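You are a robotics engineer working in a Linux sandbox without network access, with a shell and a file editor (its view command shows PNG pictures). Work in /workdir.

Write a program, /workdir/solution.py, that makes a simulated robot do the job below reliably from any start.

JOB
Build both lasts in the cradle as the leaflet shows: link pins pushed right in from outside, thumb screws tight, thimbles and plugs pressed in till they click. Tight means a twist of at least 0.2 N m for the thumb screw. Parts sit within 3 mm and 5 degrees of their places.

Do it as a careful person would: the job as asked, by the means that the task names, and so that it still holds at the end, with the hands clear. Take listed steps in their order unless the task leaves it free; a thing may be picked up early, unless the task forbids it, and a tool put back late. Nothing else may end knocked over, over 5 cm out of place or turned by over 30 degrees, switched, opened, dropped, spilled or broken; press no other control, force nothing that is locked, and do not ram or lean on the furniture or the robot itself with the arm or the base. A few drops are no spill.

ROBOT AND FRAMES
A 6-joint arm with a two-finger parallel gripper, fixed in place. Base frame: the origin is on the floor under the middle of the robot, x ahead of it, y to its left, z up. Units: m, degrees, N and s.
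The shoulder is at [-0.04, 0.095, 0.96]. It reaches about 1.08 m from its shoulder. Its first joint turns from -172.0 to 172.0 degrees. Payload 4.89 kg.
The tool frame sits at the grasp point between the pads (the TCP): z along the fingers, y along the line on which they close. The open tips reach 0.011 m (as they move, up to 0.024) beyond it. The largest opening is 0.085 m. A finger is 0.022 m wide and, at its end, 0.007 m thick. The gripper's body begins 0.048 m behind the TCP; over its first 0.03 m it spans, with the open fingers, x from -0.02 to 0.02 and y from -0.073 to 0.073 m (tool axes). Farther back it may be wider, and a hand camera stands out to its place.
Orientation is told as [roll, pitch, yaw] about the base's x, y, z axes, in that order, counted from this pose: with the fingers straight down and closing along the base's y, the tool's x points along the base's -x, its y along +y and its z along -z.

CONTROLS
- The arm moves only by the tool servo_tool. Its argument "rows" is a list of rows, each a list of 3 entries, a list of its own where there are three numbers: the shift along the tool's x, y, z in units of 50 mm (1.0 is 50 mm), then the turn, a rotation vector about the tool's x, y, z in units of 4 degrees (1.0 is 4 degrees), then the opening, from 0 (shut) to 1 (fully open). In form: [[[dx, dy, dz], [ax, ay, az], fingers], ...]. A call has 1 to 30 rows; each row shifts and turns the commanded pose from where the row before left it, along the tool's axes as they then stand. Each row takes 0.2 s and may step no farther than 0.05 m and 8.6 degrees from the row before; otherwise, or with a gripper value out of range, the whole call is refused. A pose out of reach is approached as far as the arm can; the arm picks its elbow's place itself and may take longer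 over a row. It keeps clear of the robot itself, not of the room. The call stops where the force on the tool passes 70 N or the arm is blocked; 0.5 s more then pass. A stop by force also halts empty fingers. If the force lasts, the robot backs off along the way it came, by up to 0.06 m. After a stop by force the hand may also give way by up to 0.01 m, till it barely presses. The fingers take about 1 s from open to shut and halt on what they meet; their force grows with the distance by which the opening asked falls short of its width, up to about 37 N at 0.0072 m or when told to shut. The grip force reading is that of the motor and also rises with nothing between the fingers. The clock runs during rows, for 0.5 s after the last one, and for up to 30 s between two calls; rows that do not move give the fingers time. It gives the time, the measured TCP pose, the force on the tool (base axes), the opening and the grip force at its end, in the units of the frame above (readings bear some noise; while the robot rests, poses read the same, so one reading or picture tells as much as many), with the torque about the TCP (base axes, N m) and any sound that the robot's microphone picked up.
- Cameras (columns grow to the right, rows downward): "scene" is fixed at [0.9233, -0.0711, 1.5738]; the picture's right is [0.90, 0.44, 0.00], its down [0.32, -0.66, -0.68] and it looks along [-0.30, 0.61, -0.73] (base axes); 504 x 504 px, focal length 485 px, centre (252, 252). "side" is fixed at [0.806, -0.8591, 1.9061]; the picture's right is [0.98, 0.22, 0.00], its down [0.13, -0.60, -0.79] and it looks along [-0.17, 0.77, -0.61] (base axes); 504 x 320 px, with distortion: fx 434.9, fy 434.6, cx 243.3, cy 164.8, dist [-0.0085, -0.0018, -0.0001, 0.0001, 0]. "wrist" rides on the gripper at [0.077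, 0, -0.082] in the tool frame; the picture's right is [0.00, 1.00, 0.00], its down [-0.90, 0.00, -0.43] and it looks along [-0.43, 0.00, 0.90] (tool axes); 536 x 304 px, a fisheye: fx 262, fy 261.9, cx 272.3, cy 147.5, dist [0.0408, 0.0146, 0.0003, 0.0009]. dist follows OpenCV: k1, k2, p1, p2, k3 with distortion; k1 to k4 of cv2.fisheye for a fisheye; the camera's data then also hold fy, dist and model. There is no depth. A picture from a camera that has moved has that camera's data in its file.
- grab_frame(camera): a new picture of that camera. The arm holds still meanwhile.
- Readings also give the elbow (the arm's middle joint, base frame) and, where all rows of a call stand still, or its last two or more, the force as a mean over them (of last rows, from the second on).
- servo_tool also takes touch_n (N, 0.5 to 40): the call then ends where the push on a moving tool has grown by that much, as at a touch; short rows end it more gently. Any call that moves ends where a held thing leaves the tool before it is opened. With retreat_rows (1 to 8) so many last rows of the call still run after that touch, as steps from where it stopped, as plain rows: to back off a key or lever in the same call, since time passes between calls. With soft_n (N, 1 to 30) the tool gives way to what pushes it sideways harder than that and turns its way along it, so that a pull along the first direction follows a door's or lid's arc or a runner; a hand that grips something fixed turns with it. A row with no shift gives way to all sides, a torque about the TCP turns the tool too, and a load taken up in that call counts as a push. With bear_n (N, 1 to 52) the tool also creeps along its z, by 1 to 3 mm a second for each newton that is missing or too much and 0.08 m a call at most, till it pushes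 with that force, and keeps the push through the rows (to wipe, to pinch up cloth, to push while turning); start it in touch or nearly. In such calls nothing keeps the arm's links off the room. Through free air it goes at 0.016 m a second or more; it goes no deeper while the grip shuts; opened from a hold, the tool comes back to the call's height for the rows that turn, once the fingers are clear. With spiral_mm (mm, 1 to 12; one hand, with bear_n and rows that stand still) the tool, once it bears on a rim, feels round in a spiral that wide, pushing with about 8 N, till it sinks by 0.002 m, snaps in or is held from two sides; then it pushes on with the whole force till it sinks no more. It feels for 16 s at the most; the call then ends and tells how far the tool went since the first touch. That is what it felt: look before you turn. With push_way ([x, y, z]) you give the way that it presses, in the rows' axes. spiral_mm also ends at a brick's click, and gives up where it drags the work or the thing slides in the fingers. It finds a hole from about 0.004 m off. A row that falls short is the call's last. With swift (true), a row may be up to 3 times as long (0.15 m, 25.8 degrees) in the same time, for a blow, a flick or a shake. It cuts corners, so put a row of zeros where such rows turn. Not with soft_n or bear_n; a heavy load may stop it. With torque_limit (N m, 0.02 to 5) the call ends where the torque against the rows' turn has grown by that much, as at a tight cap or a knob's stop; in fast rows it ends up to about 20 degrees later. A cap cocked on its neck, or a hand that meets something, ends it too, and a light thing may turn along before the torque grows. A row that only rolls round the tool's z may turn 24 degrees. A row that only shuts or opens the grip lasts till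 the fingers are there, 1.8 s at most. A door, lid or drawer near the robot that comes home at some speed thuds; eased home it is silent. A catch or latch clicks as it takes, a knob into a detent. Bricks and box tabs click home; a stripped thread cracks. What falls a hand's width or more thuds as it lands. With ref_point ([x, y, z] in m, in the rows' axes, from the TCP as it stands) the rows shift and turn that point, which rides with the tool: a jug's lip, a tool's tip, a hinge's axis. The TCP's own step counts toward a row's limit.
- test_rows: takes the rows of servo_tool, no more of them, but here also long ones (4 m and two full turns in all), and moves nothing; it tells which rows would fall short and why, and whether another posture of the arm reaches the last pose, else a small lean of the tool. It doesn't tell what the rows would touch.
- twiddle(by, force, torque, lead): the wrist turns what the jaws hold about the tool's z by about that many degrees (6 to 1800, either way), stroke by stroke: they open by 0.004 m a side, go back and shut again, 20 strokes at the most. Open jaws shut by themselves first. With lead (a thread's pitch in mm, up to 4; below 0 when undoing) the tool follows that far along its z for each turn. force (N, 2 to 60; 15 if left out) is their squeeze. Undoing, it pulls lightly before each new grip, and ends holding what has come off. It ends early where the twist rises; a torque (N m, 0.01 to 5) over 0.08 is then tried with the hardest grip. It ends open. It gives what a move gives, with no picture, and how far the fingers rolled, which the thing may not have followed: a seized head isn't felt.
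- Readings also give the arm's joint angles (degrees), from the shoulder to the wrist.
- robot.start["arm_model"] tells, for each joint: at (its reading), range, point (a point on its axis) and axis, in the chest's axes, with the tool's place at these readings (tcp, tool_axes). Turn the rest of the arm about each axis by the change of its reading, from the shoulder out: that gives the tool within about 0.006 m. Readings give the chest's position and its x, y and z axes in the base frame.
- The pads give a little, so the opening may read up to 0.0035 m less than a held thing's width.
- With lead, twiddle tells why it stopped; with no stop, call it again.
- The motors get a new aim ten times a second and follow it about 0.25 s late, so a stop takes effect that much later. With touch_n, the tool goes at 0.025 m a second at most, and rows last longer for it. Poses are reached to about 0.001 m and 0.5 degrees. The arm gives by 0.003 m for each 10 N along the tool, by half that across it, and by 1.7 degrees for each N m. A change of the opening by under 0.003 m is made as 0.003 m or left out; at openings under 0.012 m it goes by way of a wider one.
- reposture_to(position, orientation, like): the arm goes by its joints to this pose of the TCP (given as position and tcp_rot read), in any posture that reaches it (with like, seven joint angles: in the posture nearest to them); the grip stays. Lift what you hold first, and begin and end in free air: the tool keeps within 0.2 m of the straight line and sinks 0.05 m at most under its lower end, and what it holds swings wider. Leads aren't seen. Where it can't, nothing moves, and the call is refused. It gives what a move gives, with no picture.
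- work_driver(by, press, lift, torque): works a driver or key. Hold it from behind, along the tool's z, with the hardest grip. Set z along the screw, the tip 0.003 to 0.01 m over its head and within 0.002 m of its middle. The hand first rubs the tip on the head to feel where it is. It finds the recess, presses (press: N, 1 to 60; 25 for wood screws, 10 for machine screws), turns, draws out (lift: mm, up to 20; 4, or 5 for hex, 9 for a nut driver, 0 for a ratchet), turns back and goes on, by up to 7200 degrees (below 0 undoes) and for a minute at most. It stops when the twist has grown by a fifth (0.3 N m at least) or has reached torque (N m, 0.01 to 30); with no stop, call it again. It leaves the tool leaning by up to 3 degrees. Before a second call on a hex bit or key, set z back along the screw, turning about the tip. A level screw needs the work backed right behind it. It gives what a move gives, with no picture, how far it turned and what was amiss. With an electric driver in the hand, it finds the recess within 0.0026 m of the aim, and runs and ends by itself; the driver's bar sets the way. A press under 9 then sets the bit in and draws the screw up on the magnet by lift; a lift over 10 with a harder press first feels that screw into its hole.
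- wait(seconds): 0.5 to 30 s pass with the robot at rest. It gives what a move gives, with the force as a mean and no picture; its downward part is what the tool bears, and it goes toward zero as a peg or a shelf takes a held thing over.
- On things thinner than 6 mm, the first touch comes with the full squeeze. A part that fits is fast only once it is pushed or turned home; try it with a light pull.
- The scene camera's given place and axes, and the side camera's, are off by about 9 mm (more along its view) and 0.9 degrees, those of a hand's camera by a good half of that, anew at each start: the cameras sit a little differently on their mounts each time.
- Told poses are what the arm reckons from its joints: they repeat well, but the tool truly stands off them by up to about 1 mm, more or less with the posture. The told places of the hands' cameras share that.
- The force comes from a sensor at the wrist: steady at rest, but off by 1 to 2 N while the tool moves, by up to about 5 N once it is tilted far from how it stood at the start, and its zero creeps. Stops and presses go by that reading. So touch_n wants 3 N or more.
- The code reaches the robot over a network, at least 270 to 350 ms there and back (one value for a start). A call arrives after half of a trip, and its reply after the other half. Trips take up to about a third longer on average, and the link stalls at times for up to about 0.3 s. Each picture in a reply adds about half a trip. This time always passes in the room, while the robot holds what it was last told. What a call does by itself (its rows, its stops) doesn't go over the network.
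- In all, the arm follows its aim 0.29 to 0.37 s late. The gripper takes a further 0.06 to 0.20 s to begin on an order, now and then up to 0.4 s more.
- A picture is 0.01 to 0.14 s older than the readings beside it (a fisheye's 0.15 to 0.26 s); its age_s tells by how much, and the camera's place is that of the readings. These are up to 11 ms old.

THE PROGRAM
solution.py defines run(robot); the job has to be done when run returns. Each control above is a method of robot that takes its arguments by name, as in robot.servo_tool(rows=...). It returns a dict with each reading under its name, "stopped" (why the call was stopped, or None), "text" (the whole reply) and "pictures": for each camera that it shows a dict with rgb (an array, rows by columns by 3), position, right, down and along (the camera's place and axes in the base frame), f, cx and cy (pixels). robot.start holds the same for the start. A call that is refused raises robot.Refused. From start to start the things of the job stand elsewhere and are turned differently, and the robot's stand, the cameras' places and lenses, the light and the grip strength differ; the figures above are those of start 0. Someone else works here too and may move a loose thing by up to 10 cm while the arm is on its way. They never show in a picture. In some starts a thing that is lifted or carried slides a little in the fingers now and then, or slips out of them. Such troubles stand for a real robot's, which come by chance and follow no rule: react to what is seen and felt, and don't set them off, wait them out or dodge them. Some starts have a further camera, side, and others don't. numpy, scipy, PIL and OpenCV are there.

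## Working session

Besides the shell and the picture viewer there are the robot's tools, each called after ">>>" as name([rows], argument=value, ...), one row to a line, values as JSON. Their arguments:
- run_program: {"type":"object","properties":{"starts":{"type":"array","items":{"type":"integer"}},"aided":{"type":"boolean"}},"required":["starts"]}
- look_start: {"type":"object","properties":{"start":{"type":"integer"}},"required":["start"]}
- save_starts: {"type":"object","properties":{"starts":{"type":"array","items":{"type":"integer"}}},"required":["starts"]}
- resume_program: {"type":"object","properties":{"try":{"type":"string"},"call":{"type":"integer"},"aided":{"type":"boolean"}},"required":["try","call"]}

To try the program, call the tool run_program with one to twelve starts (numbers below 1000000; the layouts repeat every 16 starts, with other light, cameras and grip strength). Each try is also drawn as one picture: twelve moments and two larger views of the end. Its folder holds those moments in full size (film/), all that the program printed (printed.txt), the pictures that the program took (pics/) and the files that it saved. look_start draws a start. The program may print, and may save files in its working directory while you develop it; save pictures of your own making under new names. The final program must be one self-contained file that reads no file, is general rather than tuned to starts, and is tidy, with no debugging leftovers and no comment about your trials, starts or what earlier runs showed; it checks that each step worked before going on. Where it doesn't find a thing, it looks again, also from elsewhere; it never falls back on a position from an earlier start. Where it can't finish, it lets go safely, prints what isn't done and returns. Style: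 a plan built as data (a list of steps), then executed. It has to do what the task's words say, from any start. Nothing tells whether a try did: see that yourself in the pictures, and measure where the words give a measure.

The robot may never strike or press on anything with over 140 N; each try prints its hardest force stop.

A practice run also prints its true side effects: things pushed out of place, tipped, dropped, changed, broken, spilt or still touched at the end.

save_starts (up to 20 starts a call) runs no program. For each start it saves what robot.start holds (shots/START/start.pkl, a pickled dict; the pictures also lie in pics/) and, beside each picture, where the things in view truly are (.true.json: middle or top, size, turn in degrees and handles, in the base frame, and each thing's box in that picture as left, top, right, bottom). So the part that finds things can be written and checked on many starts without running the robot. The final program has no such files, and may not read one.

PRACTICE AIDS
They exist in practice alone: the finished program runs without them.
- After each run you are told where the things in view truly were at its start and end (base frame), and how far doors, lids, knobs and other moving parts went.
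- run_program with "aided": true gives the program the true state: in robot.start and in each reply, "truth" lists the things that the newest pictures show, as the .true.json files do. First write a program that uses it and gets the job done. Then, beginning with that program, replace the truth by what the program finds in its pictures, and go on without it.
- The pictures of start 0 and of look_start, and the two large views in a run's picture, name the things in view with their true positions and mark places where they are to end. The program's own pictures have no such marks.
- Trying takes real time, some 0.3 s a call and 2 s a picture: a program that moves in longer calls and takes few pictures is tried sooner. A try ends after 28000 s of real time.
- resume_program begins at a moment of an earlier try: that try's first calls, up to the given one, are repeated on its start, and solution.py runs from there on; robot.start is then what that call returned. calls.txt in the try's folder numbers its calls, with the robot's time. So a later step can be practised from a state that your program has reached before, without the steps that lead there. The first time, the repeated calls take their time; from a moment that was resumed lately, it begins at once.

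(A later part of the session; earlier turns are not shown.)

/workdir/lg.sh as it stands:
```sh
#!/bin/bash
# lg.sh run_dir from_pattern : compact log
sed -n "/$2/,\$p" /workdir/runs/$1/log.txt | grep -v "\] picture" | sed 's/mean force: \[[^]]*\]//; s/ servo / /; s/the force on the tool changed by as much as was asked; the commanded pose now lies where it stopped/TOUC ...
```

```bash
cd /workdir && cat src/d_hand.py src/e_bench.py
```

```text
# ---------------------------------------------------------------- the hand

FULL_OPENING = 0.085
CAMERA_AT, CAMERA_WAY = np.array([0.077, 0, -0.0812]), unit(np.array([-0.43, 0, 0.90]))


def posture(T):
    """For a frame of the tool: the span from shoulder to wrist, and the last joint's angle."""
    wrist = T[:3, 3] - 0.242 * T[:3, 2] - (0.06, 0, 0.96)
    swing = math.atan2(wrist[1], wrist[0]) - math.asin(min(1, 0.1333 / np.hypot(*wrist[:2])))
    sideways = np.array([-math.sin(swing), math.cos(swing), 0])
    link = unit(np.cross(T[:3, 2], sideways))
    return norm(wrist - 0.1333 * sideways - 0.0997 * link), math.degrees(math.atan2(link @ T[:3, 1], -link @ T[:3, 0]))


def in_reach(T):
    span, roll = posture(T)
    return 0.25 < span < 0.808 and abs(roll) < 171


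def between(A, B, step, turn=8.0):
    """Frames from A to B along a straight line, turning the way that the last joint allows."""
    roll_a, roll_b = posture(A)[1], posture(B)[1]
    A, B = A @ frame(yaw=-roll_a), B @ frame(yaw=-roll_b)
    whole = offset(A, B)
    count = max(1, math.ceil(norm(whole[:3]) * MM / step), math.ceil(norm(whole[3:] + Z * (roll_b - roll_a)) / turn))
    return [A @ nudge(whole * s) @ frame(yaw=roll_a + s * (roll_b - roll_a)) for s in np.arange(1, count + 1) / count]


def tip_reach(opening):
    """How far the finger tips stand beyond the tool's frame."""
    return np.interp(opening / MM, (0, 20, 40, 55, 70, 81, 85), (24.2, 24.3, 23, 20.3, 16.8, 13, 11)) * MM


def box(x, y, z):
    """The corners of a box, from its three ranges in mm."""
    return np.array([(a, b, c) for a in x for b in y for c in z]) * MM


def finger_boxes(opening, margin=0.0):
    """The ranges in mm that the pads and their links take up in the tool's frame."""
    half, tip = opening / 2 / MM, tip_reach(opening) / MM
    one = [((-11, 11), (half, half + 8), (tip - 38, tip)),
           ((-14, 14), (half + 2, half + 22), (tip - 50, tip - 30)),
           ((-19, 19), (half - 1, half + 31), (-70, tip - 44))]
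    both = one + [(x, (-y[1], -y[0]), z) for x, y, z in one]
    return [[(low - margin, high + margin) for low, high in ranges] for ranges in both]


class Hand:
    """Moves the tool between frames and keeps the latest readings."""

    def __init__(self, robot):
        self.robot, self.clicks = robot, 0
        self.note(robot.start)
        self.aim, self.asked = self.pose, min(self.opening, FULL_OPENING)
        self.white, self.mount = np.ones(3), np.eye(4)

    def note(self, reply):
        roll, pitch, yaw = reply["tcp_rot"]
        self.pose = frame(reply["position"], yaw, pitch, roll) @ FINGERS_DOWN
        self.force, self.moment = np.array(reply["force"]), np.array(reply["moment"])
        self.opening, self.stopped = reply["opening"], reply["stopped"]
        self.clicks += bool(re.search(r"heard:.*(snap|click)", reply["text"]))

    def _near(self, T):
        miss = offset(self.pose, T)
        return norm(miss[:3]) < 2 and norm(miss[3:]) < 1.5

    def _send(self, path, **feel):
        steps = [offset(a, b) for a, b in zip(path, path[1:])]
        rows = [[(v[:3] / 50).tolist(), (v[3:] / 4).tolist(), self.asked / FULL_OPENING] for v in steps]
        self.note(self.robot.servo_tool(rows=rows, **feel))

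    def go(self, *goals, opening=None, step=0.045, rest=2, **feel):
        """Moves through the goals; feel holds the options of servo_tool. Tells whether it went all the way."""
        if opening is not None:
            self.asked = opening
        path = [self.aim]
        for goal in goals:
            path += between(path[-1], goal, step)
        end = path[-1]
        path += [end] * rest
        for first in range(0, len(path) - 1, 30):
            self._send(path[first:first + 31], **feel)
            if self.stopped:
                break
        if not (self.stopped or feel or self._near(end)):
            self._send([end] * 5)
        self.aim = self.pose
        if self.stopped or norm(offset(self.pose, end)[:3]) > 4:
            return False
        # The motors' aim persists between calls, and the tool rests within half a millimetre of it.
        self.aim = self.pose @ nudge(np.clip(offset(self.pose, end), -0.35, 0.35))
        self.aim[:3, 3] = np.clip(end[:3, 3], self.pose[:3, 3] - 0.55 * MM, self.pose[:3, 3] + 0.55 * MM)
        return True

    def shift(self, by, **options):
        return self.go(shifted(self.aim, by), **options)

    def grip(self, opening):
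        self.go(opening=opening, rest=1)

    def twiddle(self, by, torque):
        """Turns a screw, and tells how far the fingers rolled."""
        reply = self.robot.twiddle(by=by, force=15, torque=torque, lead=math.copysign(THREAD_PITCH, by))
        self.note(reply)
        self.aim, self.asked = self.pose, min(self.opening, FULL_OPENING)
        return abs(reply["fingers rolled"])

    def look(self):
        """A picture of the hand camera, with the fingers left out."""
        picture = self.robot.grab_frame(camera="wrist")["pictures"]["wrist"]
        view = View({**picture, "position": apply(self.pose, CAMERA_AT)}, self.white, self.mount, self.pose)
        return view.without(apply(self.pose, box(*ranges)) for ranges in finger_boxes(self.opening, 1.5))


# ---------------------------------------------------------------- the bench

WOODEN_PARTS = {"left forepart": 1, "right forepart": 1, "heel part": 2, "cone block": 2}
CLEAR_HEIGHT = 0.13       # over the bench: everything on it but the leaflet is lower
CLEAR_OF_LEAFLET = 0.07   # in the cradle's x: journeys keep to the robot's side of this
BODY = [((-42, 42), (-45, 45), (-200, -64)), ((-20, 20), (-30, 30), (-70, -48)), ((40, 106), (-22, 22), (-130, -72))]


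@dataclass(eq=False)
class Thing:
    kind: str
    T: np.ndarray
    tray: "Thing" = None
    in_tray: np.ndarray = None
    built: bool = False
    side: int = 0

    @property
    def shape(self):
        return SHAPES[self.kind]

    @property
    def middle(self):
        return apply(self.T, self.shape.middle)

    @property
    def corners(self):
        return apply(self.T, self.shape.corners)


def pulled_in(T):
    """T, drawn towards the robot as far as the arm needs."""
    while posture(T)[0] > 0.803:
        T = shifted(T, -0.005 * unit(T[:3, 3] * (1, 1, 0)))
    return T


def vantage(target, distance, yaw, pitch=10):
    """A frame of the tool in reach from which the camera looks at target."""
    for lean in np.arange(pitch, -31, -5):
        T = frame(yaw=yaw, pitch=lean) @ FINGERS_DOWN
        T[:3, 3] = target - T[:3, :3] @ (CAMERA_AT + distance * CAMERA_WAY)
        if in_reach(T):
            break
    return pulled_in(T)


class Bench:
    """Knows where the things are, and takes the hand about among them."""

    def __init__(self, hand):
        self.hand, self.things, self.cradle = hand, [], None
        self.held, self.in_hand = None, None

    @property
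    def top(self):
        return self.cradle @ mm(z=-CRADLE_Z)

    def loose(self, kind):
        return [thing for thing in self.things if thing.kind == kind and not thing.built]

    def raised(self, T):
        """T, lifted till the fingers and their load pass over the things on the bench."""
        points = box((-11, 11), (-50, 50), (24,))
        if self.held:
            points = np.vstack([points, apply(self.in_hand, self.held.shape.corners)])
        return pulled_in(shifted(T, Z * max(0, BENCH_Z + CLEAR_HEIGHT - apply(T, points)[:, 2].min())))

    def travel(self, goal, opening=None):
        """Goes up, across clear of the leaflet, and down to goal."""
        start, end = self.raised(self.hand.aim), self.raised(goal)
        way = [start, end, end, goal]
        if self.cradle is not None and norm(end[:2, 3] - start[:2, 3]) > 0.05:
            way[1:1] = [shifted(T, -self.cradle[:3, 0] * max(0, apply(inv(self.cradle), T[:3, 3])[0] - CLEAR_OF_LEAFLET))
                        for T in (start, end)]
        if not self.hand.go(start, *way, opening=opening):
            raise Trouble(f"the arm did not get to where it was sent ({self.hand.stopped})")

    def look_from(self, T):
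        self.travel(T)
        return self.hand.look()

    def clear(self, T, opening, but=(), margin=2.5):
        """Whether the gripper at T touches neither the bench nor a thing."""
        points = apply(inv(T), np.vstack([apply(thing.T, thing.shape.skin) for thing in self.things if thing not in but])) / MM
        for ranges in finger_boxes(opening) + BODY:
            low, high = np.array(ranges).T
            if ((points > low - margin) & (points < high + margin)).all(1).any():
                return False
            if apply(T, box(*ranges))[:, 2].min() < self.top[2, 3] + MM:
                return False
        return True

    # ---- finding things

    def find_cradle(self):
        """Finds the cradle and, by it, how the hand camera sits on its mount."""
        hand, fixed = self.hand, self.hand.robot.start["pictures"]
        guesses = [T for name in ("scene", "side") if name in fixed for _, T in cradle_candidates(View(fixed[name]))]
        guesses += [frame(yaw=swing) @ frame((0.7, 0, BENCH_Z)) for swing in (45, 15, 75, -15, -45, -75)]
        for guess in guesses:
            first = self.look_from(vantage(guess[:3, 3], 0.40, heading(guess), 15))
            found = [T for score, T in cradle_candidates(first) if score > 1.3]
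            if not found:
                continue
            hand.white = hand.white * bench_white(first, found[0])
            views = [self.look_from(vantage(found[0][:3, 3], distance, heading(found[0]) + turn, pitch))
                     for turn, pitch, distance in ((0, -20, 0.3), (-45, 0, 0.26), (-90, 10, 0.26),
                                                   (45, 0, 0.26), (90, 10, 0.26), (115, 0, 0.26))]
            result = calibrate(views, found[0])
            if result.support > 0.75:
                hand.mount, self.cradle = nudge(result.values[:6]), result.T
                self.things.append(Thing("cradle", self.cradle, built=True))
                return
        raise Trouble("the cradle was not found")

    def overview(self, turn=25):
        return [self.look_from(vantage(apply(self.cradle, (x, y, 0)), 0.38, heading(self.cradle) + yaw))
                for x, y, yaw in ((0, 0.3, turn), (0, 0.3, -turn), (-0.06, 0, 0), (0, -0.3, turn), (0, -0.3, -turn))]

    def find_parts(self, views):
        """Finds the wooden parts that are not built in yet. Tells whether all were seen."""
        kept = [thing for thing in self.things if thing.built or thing.kind not in WOODEN_PARTS]
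        chart, found = Chart(self.top, 0.38, 0.6), []
        wanted = {kind: count - sum(thing.kind == kind for thing in kept) for kind, count in WOODEN_PARTS.items()}
        fits = [(result, kind) for kind in wanted if wanted[kind]
                for result in search(kind, views, chart, 12) if result.support > 0.5 and result.share > 0.9]
        for result, kind in sorted(fits, key=lambda pair: -pair[0].support):
            others = [thing for thing in found + kept if thing.kind in WOODEN_PARTS]
            if wanted[kind] and all(overlap(SHAPES[kind], result.T, thing.shape, thing.T) < 0.25 for thing in others):
                found.append(Thing(kind, result.T))
                wanted[kind] -= 1
        self.things = kept + found
        return not any(wanted.values())

    def find_trays(self, views):
        """Finds both trays, each turned so that its plug and its screw are where they show."""
        def yellowness(T):
            spots = np.array([apply(T @ U, (0, 0, 0)) for kind, U in IN_TRAY if kind in ("plug", "thumb screw")])
            return np.mean([has_colour(view.sample(uv), YELLOW)[k] for view in views for uv in [view.project(spots)]
                            for k in np.flatnonzero(view.shows(uv))] or [0])

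        trays = []
        for result in search("tray", views, Chart(self.top, 0.38, 0.6), 6):
            T = max((result.T @ frame(yaw=turn) for turn in (0, 90, 180, 270)), key=yellowness)
            if result.support > 0.5 and yellowness(T) > 0.6 and all(norm(T[:3, 3] - t.T[:3, 3]) > 0.1 for t in trays):
                trays.append(Thing("tray", T))
        if len(trays) >= 2:
            for tray in trays[:2]:
                self.things += [tray] + [Thing(kind, tray.T @ U, tray, U) for kind, U in IN_TRAY]
        return len(trays) >= 2

    def survey(self):
        """Finds what is loose on the bench, looking from other sides while something is missing."""
        for turn in (25, 55, 80):
            views = self.overview(turn)
            if self.find_parts(views) & (bool(self.loose("tray")) or self.find_trays(views)):
                return
        raise Trouble("not all parts were found")
```

```bash
cd /workdir && cat src/f_handling.py
```

```text
# ---------------------------------------------------------------- taking and placing

@dataclass(frozen=True)
class Handling:
    """How a kind of thing is held and brought to its seat, in mm."""
    hold: tuple         # x and z of the finger tips in the thing's frame
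    width: float        # between the pads
    opening: float      # of the fingers on their way in and out
    tip: tuple          # the point that has to find its place
    lead: float         # how far before its seat the thing may first touch
    aside: float = 0    # how far it keeps along x from its neighbour until then
    short: float = 0    # how far before its seat it is let go
    way: tuple = (0, 0, -1)
    turns: tuple = (0,)  # about its z, that leave it as it was


ROUND = (0, 30, -30, 60, -60, 90, -90, 135, -135, 180)
HANDLING = {
    "left forepart": Handling((66, 4), 82, 85, (70, 0, 0), 24),
    "right forepart": Handling((66, 4), 82, 85, (70, 0, 0), 24),
    "heel part": Handling((-55, 31), 54, 72, (-50, 0, 0), 24, aside=-2.5),
    "cone block": Handling((38, 8), 41, 62, (40, 0, 0), 21, aside=2.5),
    "link plate": Handling((0, -14), 6, 20, (0, 0, -44), 32, turns=(0, 180)),
    "link pin": Handling((-1.5, -8), 13.5, 24, (61, 0, 0), 52, way=(1, 0, 0)),
    "thumb screw": Handling((0, -10), 26, 40, (0, 0, -57), 25, short=5.5, turns=ROUND),
    "thimble": Handling((0, -9), 21, 35, (0, 0, -36), 34, short=7, turns=ROUND),
    "plug": Handling((0, -6), 16, 30, (0, 0, -22), 15, short=4, turns=ROUND),
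}
# Where to try next, in mm across the way in, when a thing stops short.
PROBES = [(0, 0), (1, 0), (-1, 0), (0, 1), (0, -1), (1, 1), (-1, -1), (1, -1), (-1, 1), (2, 0), (-2, 0), (0, 2), (0, -2)]
HOVER = 0.1


def from_above(x, z, width, yaw=0, pitch=0):
    """The tool's frame with the lowest corner of its finger tips at x and z, in mm."""
    corner = 11 * abs(math.sin(math.radians(pitch)))
    return mm(x, 0, z + corner, yaw=yaw, pitch=pitch) @ FINGERS_DOWN @ frame((0, 0, -tip_reach(width * MM)))


def exact_grips(kind):
    """Frames of the tool in a thing's that are fit for building it in, the best first."""
    how = HANDLING[kind]
    x, z = how.hold
    return [from_above(x, z + up, how.width, 0, pitch)
            for pitch in (0, -8, 8, -16) for up in ((0, 7) if kind in WOODEN_PARTS else (0,))]


def rough_grips(kind):
    """Further grips, good enough to bring a wooden part to a handier spot."""
    how = HANDLING[kind]
    x, z = how.hold
    slim = kind == "cone block"
    ways = [(abs(pitch) + 1.5 * abs(skew) + abs(along) + up, from_above(x + along, z + up, how.width, turn + skew, pitch))
            for turn in (0, 180) for pitch in range(-45, 46, 9) for up in (0, 7)
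            for skew in ((0, 10, -10, 20, -20) if slim else (0,)) for along in ((0, -12, -24, 12) if slim else (0,))]
    return [grip for _, grip in sorted(ways, key=lambda way: way[0])]


class Handler(Bench):
    """Takes things up, carries them and puts them in."""

    def __init__(self, hand):
        super().__init__(hand)
        self.seen_in_hand = None

    @property
    def load(self):
        """The frame of the held thing."""
        return self.hand.pose @ self.in_hand

    def can_grip(self, thing, T, grip):
        tool = T @ grip
        return (in_reach(tool) and in_reach(shifted(tool, 0.05 * Z))
                and self.clear(tool, HANDLING[thing.kind].opening * MM, but=[thing]))

    def direct_grip(self, thing, T, seat):
        """A turn of the thing's frame and a grip with which it can go straight from T to its seat, or None."""
        for grip in exact_grips(thing.kind):
            for turn in HANDLING[thing.kind].turns:
                if self.can_grip(thing, T @ frame(yaw=turn), grip) and in_reach(shifted(seat @ grip, 0.05 * Z)):
                    return turn, grip
        return None

    def free_spots(self, thing):
        """Frames on the bench beside the cradle where a thing would stand clear of the others, the nearest first."""
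        others = np.vstack([apply(other.T, other.shape.skin[::3]) for other in self.things if other is not thing])[:, :2]
        places = [apply(self.top, (x, y * side, 0))
                  for x in np.arange(-0.12, 0.11, 0.02) for y in np.arange(0.18, 0.41, 0.02) for side in (LEFT, RIGHT)]
        middle = thing.shape.middle * (1, 1, 0)
        room = norm(np.ptp(thing.shape.corners, axis=0)[:2]) / 2 + 0.012
        for place in sorted(places, key=lambda place: norm(place - thing.middle)):
            if np.linalg.norm(others - place[:2], axis=1).min() > room:
                for yaw in (0, 45, -45, 90, -90):
                    yield frame(place, heading(self.cradle) + yaw) @ frame(-middle)

    def detour(self, thing, seat):
        """A grip and a spot on the bench by way of which a thing can get to its seat."""
        grips = (grip for grip in rough_grips(thing.kind) if self.can_grip(thing, thing.T, grip))
        for grip in itertools.islice(grips, 8):
            for spot in self.free_spots(thing):
                if self.can_grip(thing, spot, grip) and self.direct_grip(thing, spot, seat):
                    return grip, spot
        raise Trouble(f"the {thing.kind} can't be gripped where it lies")

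    def inspect(self, thing):
        """Goes over a thing and measures where it lies."""
        how = HANDLING[thing.kind]
        tool = thing.T @ from_above(*how.hold, how.width)
        if abs(posture(tool)[1]) > 160:
            tool = tool @ frame(yaw=180)
        self.travel(pulled_in(shifted(tool, HOVER * Z)), how.opening * MM)
        view = self.hand.look()
        if thing.tray:
            result = locate(thing.tray.shape, thing.tray.T, [view], (5, 5, 0, 0, 0, 3), 5)
            thing.tray.T = result.T
            for content in self.things:
                if content.tray is thing.tray:
                    content.T = thing.tray.T @ content.in_tray
        else:
            result = locate(thing.shape, thing.T, [view])
            thing.T = result.T
        if result.support < 0.6:
            raise Trouble(f"the {thing.kind} is not where it was")

    def take(self, thing, grip):
        hand, how = self.hand, HANDLING[thing.kind]
        tool = thing.T @ grip
        above = pulled_in(shifted(tool, HOVER * Z))
        if norm(offset(hand.aim, above)[3:]) > 10:
            self.travel(above)
        if not hand.go(above, shifted(tool, 0.045 * Z), tool, step=0.005, touch_n=6):
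            raise Trouble(f"the fingers met something on their way to the {thing.kind}")
        hand.grip(0)
        if abs(hand.opening / MM - how.width) > (8 if thing.kind in WOODEN_PARTS else 2.5):
            hand.grip(how.opening * MM)
            raise Trouble(f"the fingers did not close on the {thing.kind}")
        self.in_hand = self.centred(thing, inv(hand.pose) @ thing.T)
        self.held, self.width, thing.tray = thing, hand.opening, None
        view = hand.look()
        if thing.kind in WOODEN_PARTS:
            self.in_hand = inv(hand.pose) @ locate(thing.shape, thing.T, [view], (3, 3, 0, 0, 0, 3), 8).T
            self.seen_in_hand = inv(hand.pose) @ locate(thing.shape, self.load, [view], (8, 3, 8, 3, 8, 3), 6).T
        hand.shift(0.025 * Z, step=0.008)
        self.check_hold()

    @staticmethod
    def centred(thing, T):
        """The frame T of a piece of hardware in the tool's, once the pads have squared it up."""
        if thing.kind in WOODEN_PARTS:
            return T
        y = Y * np.sign(T[1, 1])
        x = unit(T[:3, 0] - y * (T[:3, 0] @ y))
        U = frame(T[:3, 3] * (1, 0, 1))
        U[:3, :3] = np.array([x, y, np.cross(x, y)]).T
        return U

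    def check_hold(self):
        if self.hand.opening < self.width - 4 * MM:
            kind, self.held = self.held.kind, None
            raise Trouble(f"the {kind} slipped out of the fingers")

    def watch_load(self, view):
        """Follows the held thing if it has slid in the fingers."""
        self.check_hold()
        if self.held.kind in WOODEN_PARTS:
            before = self.hand.pose @ self.seen_in_hand
            result = locate(self.held.shape, before, [view], (8, 3, 8, 3, 8, 3), 16)
            if result.support > 0.5 and np.abs(result.values).max() > 1.3:
                seen = inv(self.hand.pose) @ result.T
                self.in_hand, self.seen_in_hand = seen @ inv(self.seen_in_hand) @ self.in_hand, seen

    def line_up(self, T, way):
        """Brings the held thing to T, its tip as true across the way in as the arm can."""
        hand, tip = self.hand, np.array(HANDLING[self.held.kind].tip) * MM
        hand.go(T @ inv(self.in_hand), step=0.01)
        for _ in range(2):
            miss = apply(T, tip) - apply(self.load, tip)
            miss -= way * (miss @ way)
            if np.abs(miss).max() < 0.5 * MM:
                break
            hand.shift(miss)

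    def put_in(self, seat):
        """Slides the held thing into its seat, feeling about for it if it stops short."""
        hand, how = self.hand, HANDLING[self.held.kind]
        way, tip, out = seat[:3, :3] @ how.way, np.array(how.tip) * MM, how.lead
        first = Z if how.way[0] else seat[:3, 1]
        if how.aside and not hand.go(shifted(seat @ mm(how.aside), -way * out * MM) @ inv(self.in_hand), step=0.005, touch_n=5):
            raise Trouble(f"the {self.held.kind} met something on its way down")
        for a, b in PROBES:
            self.line_up(shifted(seat, (a * first + b * np.cross(way, first) - out * way) * MM), way)
            hand.shift(way * (out - how.short + 2.5) * MM, step=0.0015, touch_n=5)
            self.check_hold()
            left = (apply(seat, tip) - apply(self.load, tip)) @ way / MM
            if left < how.short + 2.5:
                return
            out = min(how.lead, left + 3)
            hand.shift(-way * max(out - left, 2) * MM, step=0.003)
        raise Trouble(f"the {self.held.kind} does not go in")

    def let_go(self, T):
        thing, self.held = self.held, None
        thing.T = T
        self.hand.grip(HANDLING[thing.kind].opening * MM)

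    def set_down(self, spot):
        hand = self.hand
        self.travel(shifted(spot, 0.03 * Z) @ inv(self.in_hand))
        self.watch_load(hand.look())
        hand.go(shifted(spot, 0.012 * Z) @ inv(self.in_hand), step=0.005, touch_n=5)
        hand.shift(-0.018 * Z, step=0.0015, touch_n=5)
        self.let_go(spot)

    def fetch(self, kind, side, seat):
        """Takes up the loose thing of a kind that lies farthest to one side, gripped so that it can go to seat."""
        if not self.loose(kind):
            raise Trouble(f"no {kind} is left")
        thing = max(self.loose(kind), key=lambda thing: side * thing.middle @ self.cradle[:3, 1])
        for _ in range(3):
            self.inspect(thing)
            choice = self.direct_grip(thing, thing.T, seat)
            if choice:
                thing.T = thing.T @ frame(yaw=choice[0])
                return self.take(thing, choice[1])
            if kind not in WOODEN_PARTS:
                break
            grip, spot = self.detour(thing, seat)
            self.take(thing, grip)
            self.set_down(spot)
        raise Trouble(f"the {kind} can't be gripped where it lies")
```

```bash
cd /workdir && cat src/g_job.py src/h_run.py dev/spy.py dev/trace.py
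```

```text
# ---------------------------------------------------------------- the job

FOREPART = {LEFT: "left forepart", RIGHT: "right forepart"}
TWIST = 0.35


class Builder(Handler):
    """The steps of the leaflet."""

    def part(self, kind, side):
        kind = FOREPART[side] if kind == "forepart" else kind
        return next((thing for thing in self.things if thing.built and thing.side == side and thing.kind == kind), None)

    def nominal(self, side):
        return self.cradle @ mm(JOINT_X, side * LAST_Y)

    def joint(self, side):
        """The frame in the middle of the link plate's slot."""
        rear, front = apply(self.part("heel part", side).T, (-0.029, 0, 0)), apply(self.part("forepart", side).T, (0.029, 0, 0))
        return frame((rear + front) / 2, math.degrees(math.atan2(*(front - rear)[1::-1])))

    def seat(self, kind, side, host):
        """Where a thing belongs, going by the parts that are in."""
        if host is None:
            return self.nominal(side) @ mm(-0.5)
        base = self.joint(side) if host == "joint" else self.part(host, side).T
        if kind == "heel part":
            return self.nominal(side) @ mm(offset(self.nominal(side), base)[0] - 0.5)
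        if kind == "link pin":
            x, y = (PIN_X, 40.5) if host == "forepart" else (-PIN_X, 39.5)
            return base @ mm(x, side * y, PIN_Z, yaw=-90 * side)
        return base @ {"link plate": mm(z=66), "cone block": mm(CONE_X, 0, SHELF_Z), "thumb screw": mm(SCREW_X, 0, 101),
                       "thimble": mm(THIMBLE_X, 0, 101), "plug": mm(PLUG_X, side * PLUG_Y, 51)}[kind]

    def measure(self, side, view):
        """Refines the frames of a last's forepart and heel part."""
        covers = [thing.corners for thing in self.things
                  if thing.built and thing.kind in ("cone block", "link plate", "link pin", "thumb screw", "thimble", "plug")]
        if self.held:
            covers.append(apply(self.load, self.held.shape.corners))
        view = view.without(covers)
        for part in filter(None, (self.part("forepart", side), self.part("heel part", side))):
            result = locate(part.shape, part.T, [view], (2, 2, 0, 0, 0, 1.5), 5)
            if result.count > 20 and result.support > 0.4:
                part.T = result.T

    def look_at_last(self, side):
        target = self.nominal(side) @ mm(10, 0, SHELF_Z)
        self.travel(vantage(target[:3, 3], 0.17, heading(target), 15), 0.06)
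        self.measure(side, self.hand.look())

    def build_in(self, kind, side, host=None):
        how = HANDLING[kind]
        self.fetch(kind, side, self.seat(kind, side, host))
        seat = self.seat(kind, side, host)
        before = 52 if how.aside else how.lead + 6
        self.travel(seat @ mm(how.aside) @ frame(-np.array(how.way) * before * MM) @ inv(self.in_hand))
        view = self.hand.look()
        self.watch_load(view)
        if kind in ("thumb screw", "thimble", "plug"):
            self.measure(side, view)
            seat = self.seat(kind, side, host)
        self.hand.clicks = 0
        self.put_in(seat)
        thing = self.held
        self.let_go(seat)
        thing.built, thing.side = True, side
        if kind in WOODEN_PARTS:
            self.look_at_last(side)

    def square_up(self, side):
        """Straightens a last, which the pins have pushed aside, by pinching it at its joint."""
        hand = self.hand
        self.look_at_last(side)
        ahead = offset(self.nominal(side), self.joint(side))[0]
        tool = self.nominal(side) @ from_above(ahead, 44, 47)
        self.travel(shifted(tool, 0.03 * Z), 0.062)
        if not hand.go(tool, step=0.003, touch_n=5):
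            raise Trouble("the fingers met something beside the joint")
        hand.grip(0.044)
        if abs(ahead) > 0.7:
            hand.shift(-ahead * MM * self.cradle[:3, 0], step=0.0005, touch_n=10)
        hand.grip(0.062)
        self.look_at_last(side)

    def tighten(self, side):
        hand, screw = self.hand, self.part("thumb screw", side)
        rolled = 0
        while rolled < 2400:
            down = min(rolled / 360 * THREAD_PITCH, 5)
            hand.go(screw.T @ from_above(0, 5 - down - 10, 26), opening=0.038, step=0.005)
            rolled += hand.twiddle(600, TWIST)
            if hand.stopped:
                break
        if not hand.stopped or rolled < 1000:
            raise Trouble("the thumb screw does not take")

    def press(self, kind, side):
        hand, thing = self.hand, self.part(kind, side)
        top = thing.T @ from_above(0, 0, 0)
        hand.go(shifted(top, 0.015 * Z), step=0.01)
        hand.grip(0)
        for push in (28, 40):
            if not hand.clicks:
                hand.go(shifted(top, 0.004 * Z), step=0.002, touch_n=push)
                hand.shift(-0.019 * Z, step=0.001, touch_n=push)
                hand.go(shifted(top, 0.015 * Z), step=0.01)
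        if not hand.clicks:
            raise Trouble(f"the {kind} did not click")


def make_plan():
    both = (LEFT, RIGHT)
    plan = [(Builder.find_cradle,), (Builder.survey,)]
    plan += [(Builder.build_in, FOREPART[side], side) for side in both]
    plan += [(Builder.build_in, "heel part", side, "forepart") for side in both]
    plan += [(Builder.build_in, "link plate", side, "joint") for side in both]
    for side in both:
        plan += [(Builder.build_in, "link pin", side, host) for host in ("forepart", "heel part")]
        plan += [(Builder.square_up, side)]
    plan += [(Builder.build_in, "cone block", side, "joint") for side in both]
    for side in both:
        plan += [(Builder.build_in, "thumb screw", side, "forepart"), (Builder.tighten, side)]
    for kind, host in (("plug", "forepart"), ("thimble", "heel part")):
        for side in both:
            plan += [(Builder.build_in, kind, side, host), (Builder.press, kind, side)]
    return plan


def run(robot):
    builder = Builder(Hand(robot))
    carry_out(builder, make_plan())


def carry_out(builder, plan):
    for done, (action, *details) in enumerate(plan):
        for attempt in range(3):
            try:
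                action(builder, *details)
                break
            except Trouble as trouble:
                print(trouble)
                if builder.held or attempt == 2 or details[0] not in WOODEN_PARTS:
                    raise
                builder.survey()
# ---------------------------------------------------------------- DEV HARNESS
import pickle, time, traceback
np.set_printoptions(precision=2, suppress=True, linewidth=200)
_log = None
def log(*a):
    global _log
    if _log is None: _log = open('log.txt', 'w')
    print(*a, file=_log, flush=True)
class Spy:
    def __init__(s, robot, first=0, verbose=True):
        s.r = robot; s.start = robot.start; s.Refused = robot.Refused; s.n = first; s.pics = []; s.verbose = verbose; s.truth = robot.start.get('truth'); s.tag = ''
        s.last = robot.start
    def __getattr__(s, name):
        f = getattr(s.r, name)
        def call(**kw):
            rep = f(**kw); s.n += 1
            if rep.get('truth'): s.truth = rep['truth']
            if name == 'grab_frame':
                d = dict(rep['pictures'][kw['camera']]); d.update(n=s.n, camera=kw['camera'], tag=s.tag, truth=rep.get('truth'), tcp=s.last['position'], tcp_rot=s.last['tcp_rot'], opening=s.last['opening'])
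                s.pics.append(d)
                if s.verbose: log(f'   [{s.n}] picture {len(s.pics)-1}')
            elif name != 'test_rows':
                s.last = rep
                if s.verbose:
                    opts = {k: (np.round(v, 2).tolist() if not isinstance(v, bool) else v) for k, v in kw.items() if k != 'rows'}
                    extra = ' / '.join(l for l in rep['text'].splitlines() if l and l.split(':')[0] not in ('time_s','position','tcp_rot','force','moment','opening','grip_force','joint angles','elbow','chest position','chest axes',"joints allow a turn about the tool's z of"))
                    log(f"   [{s.n}] {rep['time_s']:.0f}s {name[:5]} {len(kw.get('rows', []))} {opts or ''} p={np.round(np.array(rep['position'])*1000,1).tolist()} r={rep['tcp_rot']} F={rep['force']} M={rep['moment']} o={rep['opening']*1000:.1f} g={rep['grip_force']} {extra}")
            return rep
        return call
    def save(s):
        pickle.dump(s.pics, open('pics.pkl', 'wb'))
# ---- tracing
import sys
NAMES = {'thimble':'steel thimble','plug':'size plug'}
CUR = {}
def _kind(shape): return next((k for k, s in SHAPES.items() if s is shape), '?')
def _truth_of(kind, middle):
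    c = [t for t in (CUR['spy'].truth or []) if t['name'] == NAMES.get(kind, kind)]
    return min(c, key=lambda t: norm(np.array(t['centre'])-middle)) if c else None
_locate = locate
def locate(shape, T, views, *a, **k):
    r = _locate(shape, T, views, *a, **k)
    who = sys._getframe(1).f_code.co_name
    if who not in ('search',):
        b = CUR['b']; t = _truth_of(_kind(shape), apply(r.T, shape.middle))
        err = '' if t is None else 'err %s %.1f' % (((apply(r.T, shape.middle)-t['centre']) @ r.T[:3,:3]*1000).round(1), wrap(heading(r.T)-t['yaw']))
        log(f'  fit {who} {_kind(shape)} v={r.values.round(1)} s={r.support:.2f} n={r.count} e={r.error:.2f} at {offset(b.cradle, r.T)[[0,1,5]].round(1)} {err}')
    return r
_look = Hand.look
def look(self):
    v = _look(self); b = CUR['b']; d = CUR['spy'].pics[-1]
    d['who'] = sys._getframe(1).f_code.co_name
    if b.held:
        d['held'] = b.held.kind; d['in_hand'] = b.in_hand
        m = apply(b.load, b.held.shape.middle); t = _truth_of(b.held.kind, m)
        if t: 
            e = (t['centre']-m) @ self.pose[:3,:3]*1000
            log(f"  HELD {b.held.kind} [{CUR['spy'].n}] truth-belief in tool {e.round(1)} tilt {t['tilt']}" + (' SLID' if norm(e) > 2.5 else ''))
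    return v
Hand.look = look
_line_up = Handler.line_up
def line_up(self, T, way):
    _line_up(self, T, way); tip = np.array(HANDLING[self.held.kind].tip)*MM
    log('  lined', offset(T @ frame(tip), self.load @ frame(tip)).round(1))
Handler.line_up = line_up
_let_go = Handler.let_go
def let_go(self, T, *a, **k):
    log('  letgo', self.held.kind, offset(T, self.load).round(1)); _let_go(self, T, *a, **k)
Handler.let_go = let_go
_Trouble_init = Trouble.__init__
def _init(self, *a): log('TROUBLE', *a); _Trouble_init(self, *a)
Trouble.__init__ = _init
def snap(b, index):
    ix = lambda t: None if t is None else b.things.index(t)
    things = [{k: (('ref', ix(v)) if isinstance(v, Thing) else v) for k, v in vars(t).items()} for t in b.things]
    own = {k: (('ref', ix(v)) if isinstance(v, Thing) else v) for k, v in vars(b).items() if k not in ('hand', 'things')}
    hand = {k: v for k, v in vars(b.hand).items() if k in ('white', 'mount', 'aim', 'asked', 'clicks')}
    pickle.dump(dict(index=index, things=things, own=own, hand=hand, white=b.hand.white, mount=b.hand.mount, cradle=b.cradle), open(f"state_{CUR['spy'].n}.pkl", 'wb'))
def restore(b, path):
    s = pickle.load(open(path, 'rb'))
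    b.things = [Thing(d['kind'], d['T']) for d in s['things']]
    de = lambda v: b.things[v[1]] if isinstance(v, tuple) and len(v) == 2 and isinstance(v[0], str) and v[0] == 'ref' else v
    for t, d in zip(b.things, s['things']): vars(t).update({k: de(v) for k, v in d.items()})
    vars(b).update({k: de(v) for k, v in s['own'].items()}); vars(b.hand).update(s['hand'])
    return s['index']
def report(b):
    for t in CUR['spy'].truth or []:
        p = apply(inv(b.cradle), t['centre'])*1000
        if abs(p[0]) < 150 and abs(p[1]) < 130: log('  TRUTH', t['name'], p.round(1), 'yaw', round(wrap(t['yaw']-heading(b.cradle))), 'tilt', t['tilt'])
def run(robot):
    first = RESUME[1] if RESUME else 0
    spy = Spy(robot, first); b = Builder(Hand(spy)); CUR.update(spy=spy, b=b)
    plan = make_plan(); start = restore(b, f'/workdir/runs/{RESUME[0]}/state_{first}.pkl') if RESUME else 0
    def traced(i, step):
        def action(b, *d):
            log(f"== STEP {i} [{spy.n}] {step[0].__name__} {d}"); snap(b, i); spy.save(); return step[0](b, *d)
        action.__name__ = step[0].__name__
        return (action,) + tuple(step[1:])
    try:
        carry_out(b, [traced(i, s) for i, s in enumerate(plan)][start:STOP])
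        if AFTER: AFTER(b)
        if b.cradle is not None and STOP is None:
            b.look_from(vantage(apply(b.cradle, (0, 0, 0.03)), 0.28, heading(b.cradle), 15)); log('== END'); report(b)
    except Exception: log(traceback.format_exc()); print(traceback.format_exc()[-300:])
    finally: spy.save()
RESUME = STOP = AFTER = None
```

```bash
cd /workdir && ./lg.sh 017_start0 "STEP 2" 200 | head -80
```

```text
== STEP 2 [24] build_in ('left forepart',1)
 [25] 71s 20 p=[393.5,728.9,856.3] r=[0.2,0.0,54.1] F=[-0.2,-0.3,0.3] o=85.3 g=0.1 
 fit inspect left forepart v=[ 0.2 -0.8 0. 0. 0. -0.1] s=0.87 n=228 e=0.23 at [-104. 200.9 9.2] err [-0.3 0.4 0.3] 0.1
 [27] 78s 25 {'touch_n': 6} p=[393.3,729.1,763.6] r=[0.2,0.0,54.1] F=[0.2,-0.1,0.0] o=85.3 g=0.0 
 [28] 80s 1 p=[393.5,728.9,764.1] r=[0.1,-0.1,54.1] F=[-0.7,-0.1,3.1] o=81.3 g=36.5 
 HELD left forepart [29] truth-belief in tool [-0.5 1. -0.7] tilt 0
 fit take left forepart v=[-0.2 1.3 0. 0. 0. 0.1] s=0.72 n=198 e=0.50 at [-104.4 202.1 9.3] err [-0.7 0.3 -0.7] 0.2
 fit take left forepart v=[-0. 0. 0.3 -0. -0.2 0.1] s=0.71 n=194 e=0.46 at [-104.3 202. 9.3] err [-0.7 0.3 -0.5] 0.3
 [30] 83s 6 p=[393.8,728.5,788.3] r=[0.1,0.0,54.1] F=[0.2,-0.4,-3.9] o=81.3 g=36.8 
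 [31] 88s 16 p=[555.5,674.7,802.2] r=[0.1,-0.3,44.6] F=[0.3,-0.1,-3.3] o=81.3 g=36.5 
 HELD left forepart [32] truth-belief in tool [-0.7 -0.1 -0.6] tilt 0
 fit watch_load left forepart v=[-0. 0. -0. -0. 0.1 0.1] s=0.78 n=214 e=0.48 at [-28.7 60.1 -0.1] err [-0.8 0.2 -0.4] -0.2
 [33] 90s 3 p=[555.7,674.8,796.0] r=[0.1,-0.3,44.6] F=[0.1,-0.1,-2.9] o=81.3 g=36.4 
 lined [-0.4 -0.2 -0.1 -0. -0.2 -0.2]
 [34] 95s 20 {'touch_n': 5} p=[556.4,675.4,772.3] r=[0.1,-0.3,44.6] F=[-0.2,-0.6,-2.0] o=81.3 g=36.5 / row 20: TOUCH2
 letgo left forepart [ 0.5 0.1 -0. -0. -0.2 -0.2]
 [35] 96s 1 p=[556.4,675.4,772.3] r=[0.1,-0.3,44.6] F=[0.1,-0.3,-0.1] o=85.3 g=0.0 
 [36] 100s 10 p=[531.7,652.4,866.4] r=[-0.1,14.9,45.1] F=[-0.3,-0.3,-2.4] o=80.8 g=36.9 
 fit measure left forepart v=[ 0. -0.1 0. 0. 0. 0.1] s=0.03 n=8 e=0.05 at [-28. 59.8 0.1] err [ 32.5 -1.3 -89.7] 0.0
== STEP 3 [37] build_in ('right forepart',-1)
 [38] 104s 14 p=[714.8,456.5,855.9] r=[0.1,-0.1,47.8] F=[0.1,-0.3,0.5] o=85.3 g=0.1 / heard: thud
 fit inspect right forepart v=[ 0.3 -0.5 0. 0. 0. 0. ] s=0.95 n=267 e=0.26 at [ -69.7 -211.9 2.8] err [ 0.3 -0.1 0.3] -0.3
 [40] 111s 24 {'touch_n': 6} p=[715.3,456.2,756.1] r=[0.1,-0.1,47.8] F=[-0.5,-0.2,-0.1] o=85.3 g=0.1 
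 [41] 113s 1 p=[715.2,456.3,756.6] r=[0.1,-0.1,47.8] F=[1.0,-0.6,-0.2] o=81.5 g=36.6 
 HELD right forepart [42] truth-belief in tool [-0.4 -0.6 -0.7] tilt 0
 fit take right forepart v=[ 0.1 -0.9 0. 0. 0. -0.3] s=0.94 n=221 e=0.48 at [ -69.6 -212.5 2.5] err [-0.3 -0.3 -0.7] -0.6
 fit take right forepart v=[-0. 0. 0.2 0. 0. -0. ] s=0.94 n=218 e=0.45 at [ -69.6 -212.5 2.5] err [-0.3 -0.3 -0.6] -0.6
 [43] 116s 6 p=[715.4,456.2,781.0] r=[0.2,-0.1,47.8] F=[0.3,-0.5,-4.0] o=81.5 g=35.9 
 [44] 120s 16 p=[638.6,591.3,794.0] r=[0.2,0.1,45.6] F=[0.6,-0.3,-3.0] o=81.5 g=36.0 
 HELD right forepart [45] truth-belief in tool [-0.7 0.2 -0.4] tilt 0
 fit watch_load right forepart v=[-0.1 -0. 0.2 -0. -0.1 0.1] s=0.88 n=200 e=0.47 at [-28.7 -60.3 0.3] err [-0.8 -0.2 0. ] 0.3
 [46] 123s 3 p=[638.7,591.5,788.1] r=[0.2,0.1,45.6] F=[-0.2,-0.2,-2.9] o=81.5 g=35.9 
 lined [-0.4 0.2 -0.5 0.1 0.2 0.3]
 [47] 128s 20 {'touch_n': 5} p=[639.2,592.1,764.5] r=[0.2,0.0,45.6] F=[0.2,0.3,-1.8] o=81.5 g=36.2 / row 20: TOUCH2
 letgo right forepart [ 0.4 -0.1 0. 0.1 0.1 0.3]
 [48] 129s 1 p=[639.3,592.1,764.8] r=[0.2,0.1,45.6] F=[0.5,0.0,0.5] o=85.3 g=0.1 
 [49] 132s 10 p=[616.1,568.1,866.6] r=[-0.1,14.8,45.1] F=[-0.6,-0.5,-2.4] o=81.3 g=36.5 
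 fit measure right forepart v=[-2.1 -1.6 0. 0. 0. 0.7] s=0.05 n=13 e=0.47 at [-30.1 -62.5 0.7] err [ 29.5 -1.5 -91.7] 0.6
== STEP 4 [50] build_in ('heel part',1,'forepart')
 [51] 137s 15 p=[329.2,603.8,890.8] r=[-0.1,0.2,56.4] F=[0.1,0.1,-3.4] o=81.3 g=36.9 
 fit inspect heel part v=[ 0.1 -0.8 0. 0. 0. 1.9] s=0.18 n=41 e=0.72 at [-226.6 156.1 -166.8] err [ 0. -1.6 0.3] 2.2
TROUBLE the heel part is not where it was
 [53] 142s 13 p=[336.3,759.8,1014.9] r=[-0.2,4.7,69.7] F=[-0.2,-0.6,-3.2] o=81.3 g=37.0 
 [55] 146s 15 p=[298.1,797.7,1016.1] r=[-0.1,4.9,20.1] F=[0.0,-0.3,-3.4] o=81.3 g=36.9 
 [57] 151s 16 p=[499.1,535.6,1020.1] r=[0.1,9.9,45.0] F=[-0.5,0.0,-3.2] o=81.3 g=36.8 
 [59] 156s 16 p=[768.4,356.4,1021.5] r=[-0.2,10.0,69.6] F=[-0.9,0.1,-2.8] o=81.3 g=36.8 
 [61] 160s 13 p=[744.3,380.4,1020.4] r=[-0.1,10.0,20.1] F=[-0.2,-0.3,-3.2] o=81.3 g=37.1 
 [63] 168s 20 p=[369.6,756.6,1015.0] r=[-0.3,4.9,99.6] F=[0.3,-0.3,-3.7] o=81.3 g=36.9 
 [65] 174s 22 p=[271.8,829.9,1008.8] r=[0.1,-0.1,-9.9] F=[0.3,0.1,-3.8] o=81.3 g=36.9 
 [67] 179s 17 p=[499.4,536.2,1020.8] r=[0.0,9.9,44.7] F=[-0.8,-0.1,-3.5] o=81.3 g=36.6 
 [69] 184s 16 p=[788.9,354.2,1021.8] r=[0.0,10.2,99.5] F=[0.0,-0.1,-3.3] o=81.3 g=36.8 
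 [71] 190s 22 p=[742.4,400.3,1020.9] r=[0.2,9.8,-9.9] F=[0.3,0.1,-3.7] o=81.3 g=36.3 
 [73] 199s 25 p=[395.0,766.8,1015.8] r=[0.0,5.0,124.7] F=[0.5,-0.5,-3.6] o=81.3 g=36.7 
 [75] 207s 29 p=[164.0,810.2,930.5] r=[-0.2,-30.1,-34.8] F=[1.3,-0.6,-2.6] o=81.3 g=37.4 
 [77] 212s 20 p=[499.2,535.6,1020.6] r=[-0.2,9.9,44.6] F=[-0.7,0.1,-3.1] o=81.3 g=37.4 
 [79] 218s 19 p=[804.7,359.8,1020.9] r=[-0.1,10.0,124.9] F=[0.0,-0.4,-3.0] o=81.3 g=37.0 
 [81] 226s 29 p=[749.1,417.0,1020.5] r=[-0.1,10.0,-34.9] F=[-0.1,-0.4,-3.7] o=81.3 g=37.2 
== STEP 4 [82] build_in ('heel part',1,'forepart')
 [83] 233s 20 p=[329.7,603.4,891.3] r=[-0.1,-0.2,56.0] F=[0.2,-0.2,-3.4] o=81.3 g=37.2 
 fit inspect heel part v=[-0.2 -0. 0. 0. 0. 1.2] s=0.17 n=38 e=0.71 at [-226.1 156.1 -167.8] err [-0.4 -0.7 0.3] 1.2
TROUBLE the heel part is not where it was
 [85] 238s 13 p=[336.7,759.2,1015.8] r=[-0.3,4.8,70.0] F=[-0.2,-0.8,-3.4] o=81.3 g=36.9 
 [87] 242s 15 p=[298.8,797.8,1015.9] r=[0.0,4.9,20.1] F=[-0.2,0.1,-3.6] o=81.3 g=36.4 
 [89] 247s 16 p=[499.3,535.9,1020.4] r=[0.1,9.9,44.8] F=[-0.6,0.0,-2.9] o=81.3 g=36.6 
 [91] 252s 16 p=[767.6,356.1,1021.2] r=[-0.1,10.1,69.9] F=[-0.3,-0.3,-3.0] o=81.3 g=36.9 
 [93] 257s 13 p=[744.9,380.3,1020.8] r=[-0.1,10.0,20.0] F=[-0.7,-0.6,-3.1] o=81.3 g=36.6 
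 [95] 264s 20 p=[369.9,757.2,1016.5] r=[-0.2,5.0,99.5] F=[0.2,-0.6,-3.2] o=81.3 g=36.7 
 [97] 271s 22 p=[272.4,829.6,1009.2] r=[-0.1,-0.2,-9.8] F=[0.1,-0.3,-3.4] o=81.3 g=36.7 
 [99] 276s 17 p=[500.1,536.2,1020.9] r=[-0.1,10.0,45.0] F=[-0.7,-0.2,-3.0] o=81.3 g=36.8 
 [101] 281s 16 p=[789.8,354.6,1021.1] r=[0.0,10.2,99.8] F=[-0.4,-0.2,-2.5] o=81.3 g=36.5 
 [103] 287s 22 p=[743.4,401.0,1021.3] r=[0.1,9.9,-9.9] F=[-0.5,-0.2,-3.3] o=81.3 g=37.0 
 [105] 295s 25 p=[395.9,767.0,1016.0] r=[-0.1,5.0,124.8] F=[0.5,-0.2,-3.4] o=81.3 g=36.5 
 [107] 303s 29 p=[164.4,810.8,930.9] r=[0.1,-30.0,-35.3] F=[1.2,-0.8,-2.5] o=81.3 g=36.8 
 [109] 309s 20 p=[499.5,535.3,1020.8] r=[-0.2,9.9,44.6] F=[-0.7,-0.3,-3.2] o=81.3 g=37.1 
 [111] 314s 19 p=[804.9,360.3,1021.5] r=[-0.1,10.1,124.8] F=[0.1,-0.5,-3.2] o=81.3 g=36.7 
 [113] 322s 29 p=[749.5,417.4,1021.1] r=[0.2,10.2,-34.9] F=[-0.5,-0.7,-4.1] o=81.3 g=37.0 
== STEP 4 [114] build_in ('heel part',1,'forepart')
 [115] 329s 20 p=[330.1,604.0,891.6] r=[0.0,0.0,56.0] F=[-0.5,-0.8,-3.6] o=81.3 g=37.0 
 fit inspect heel part v=[-0.2 -0.1 0. 0. 0. 1.5] s=0.20 n=45 e=0.62 at [-226.2 155.9 -167.3] err [-0.2 -0.8 0.3] 1.6
TROUBLE the heel part is not where it was
```

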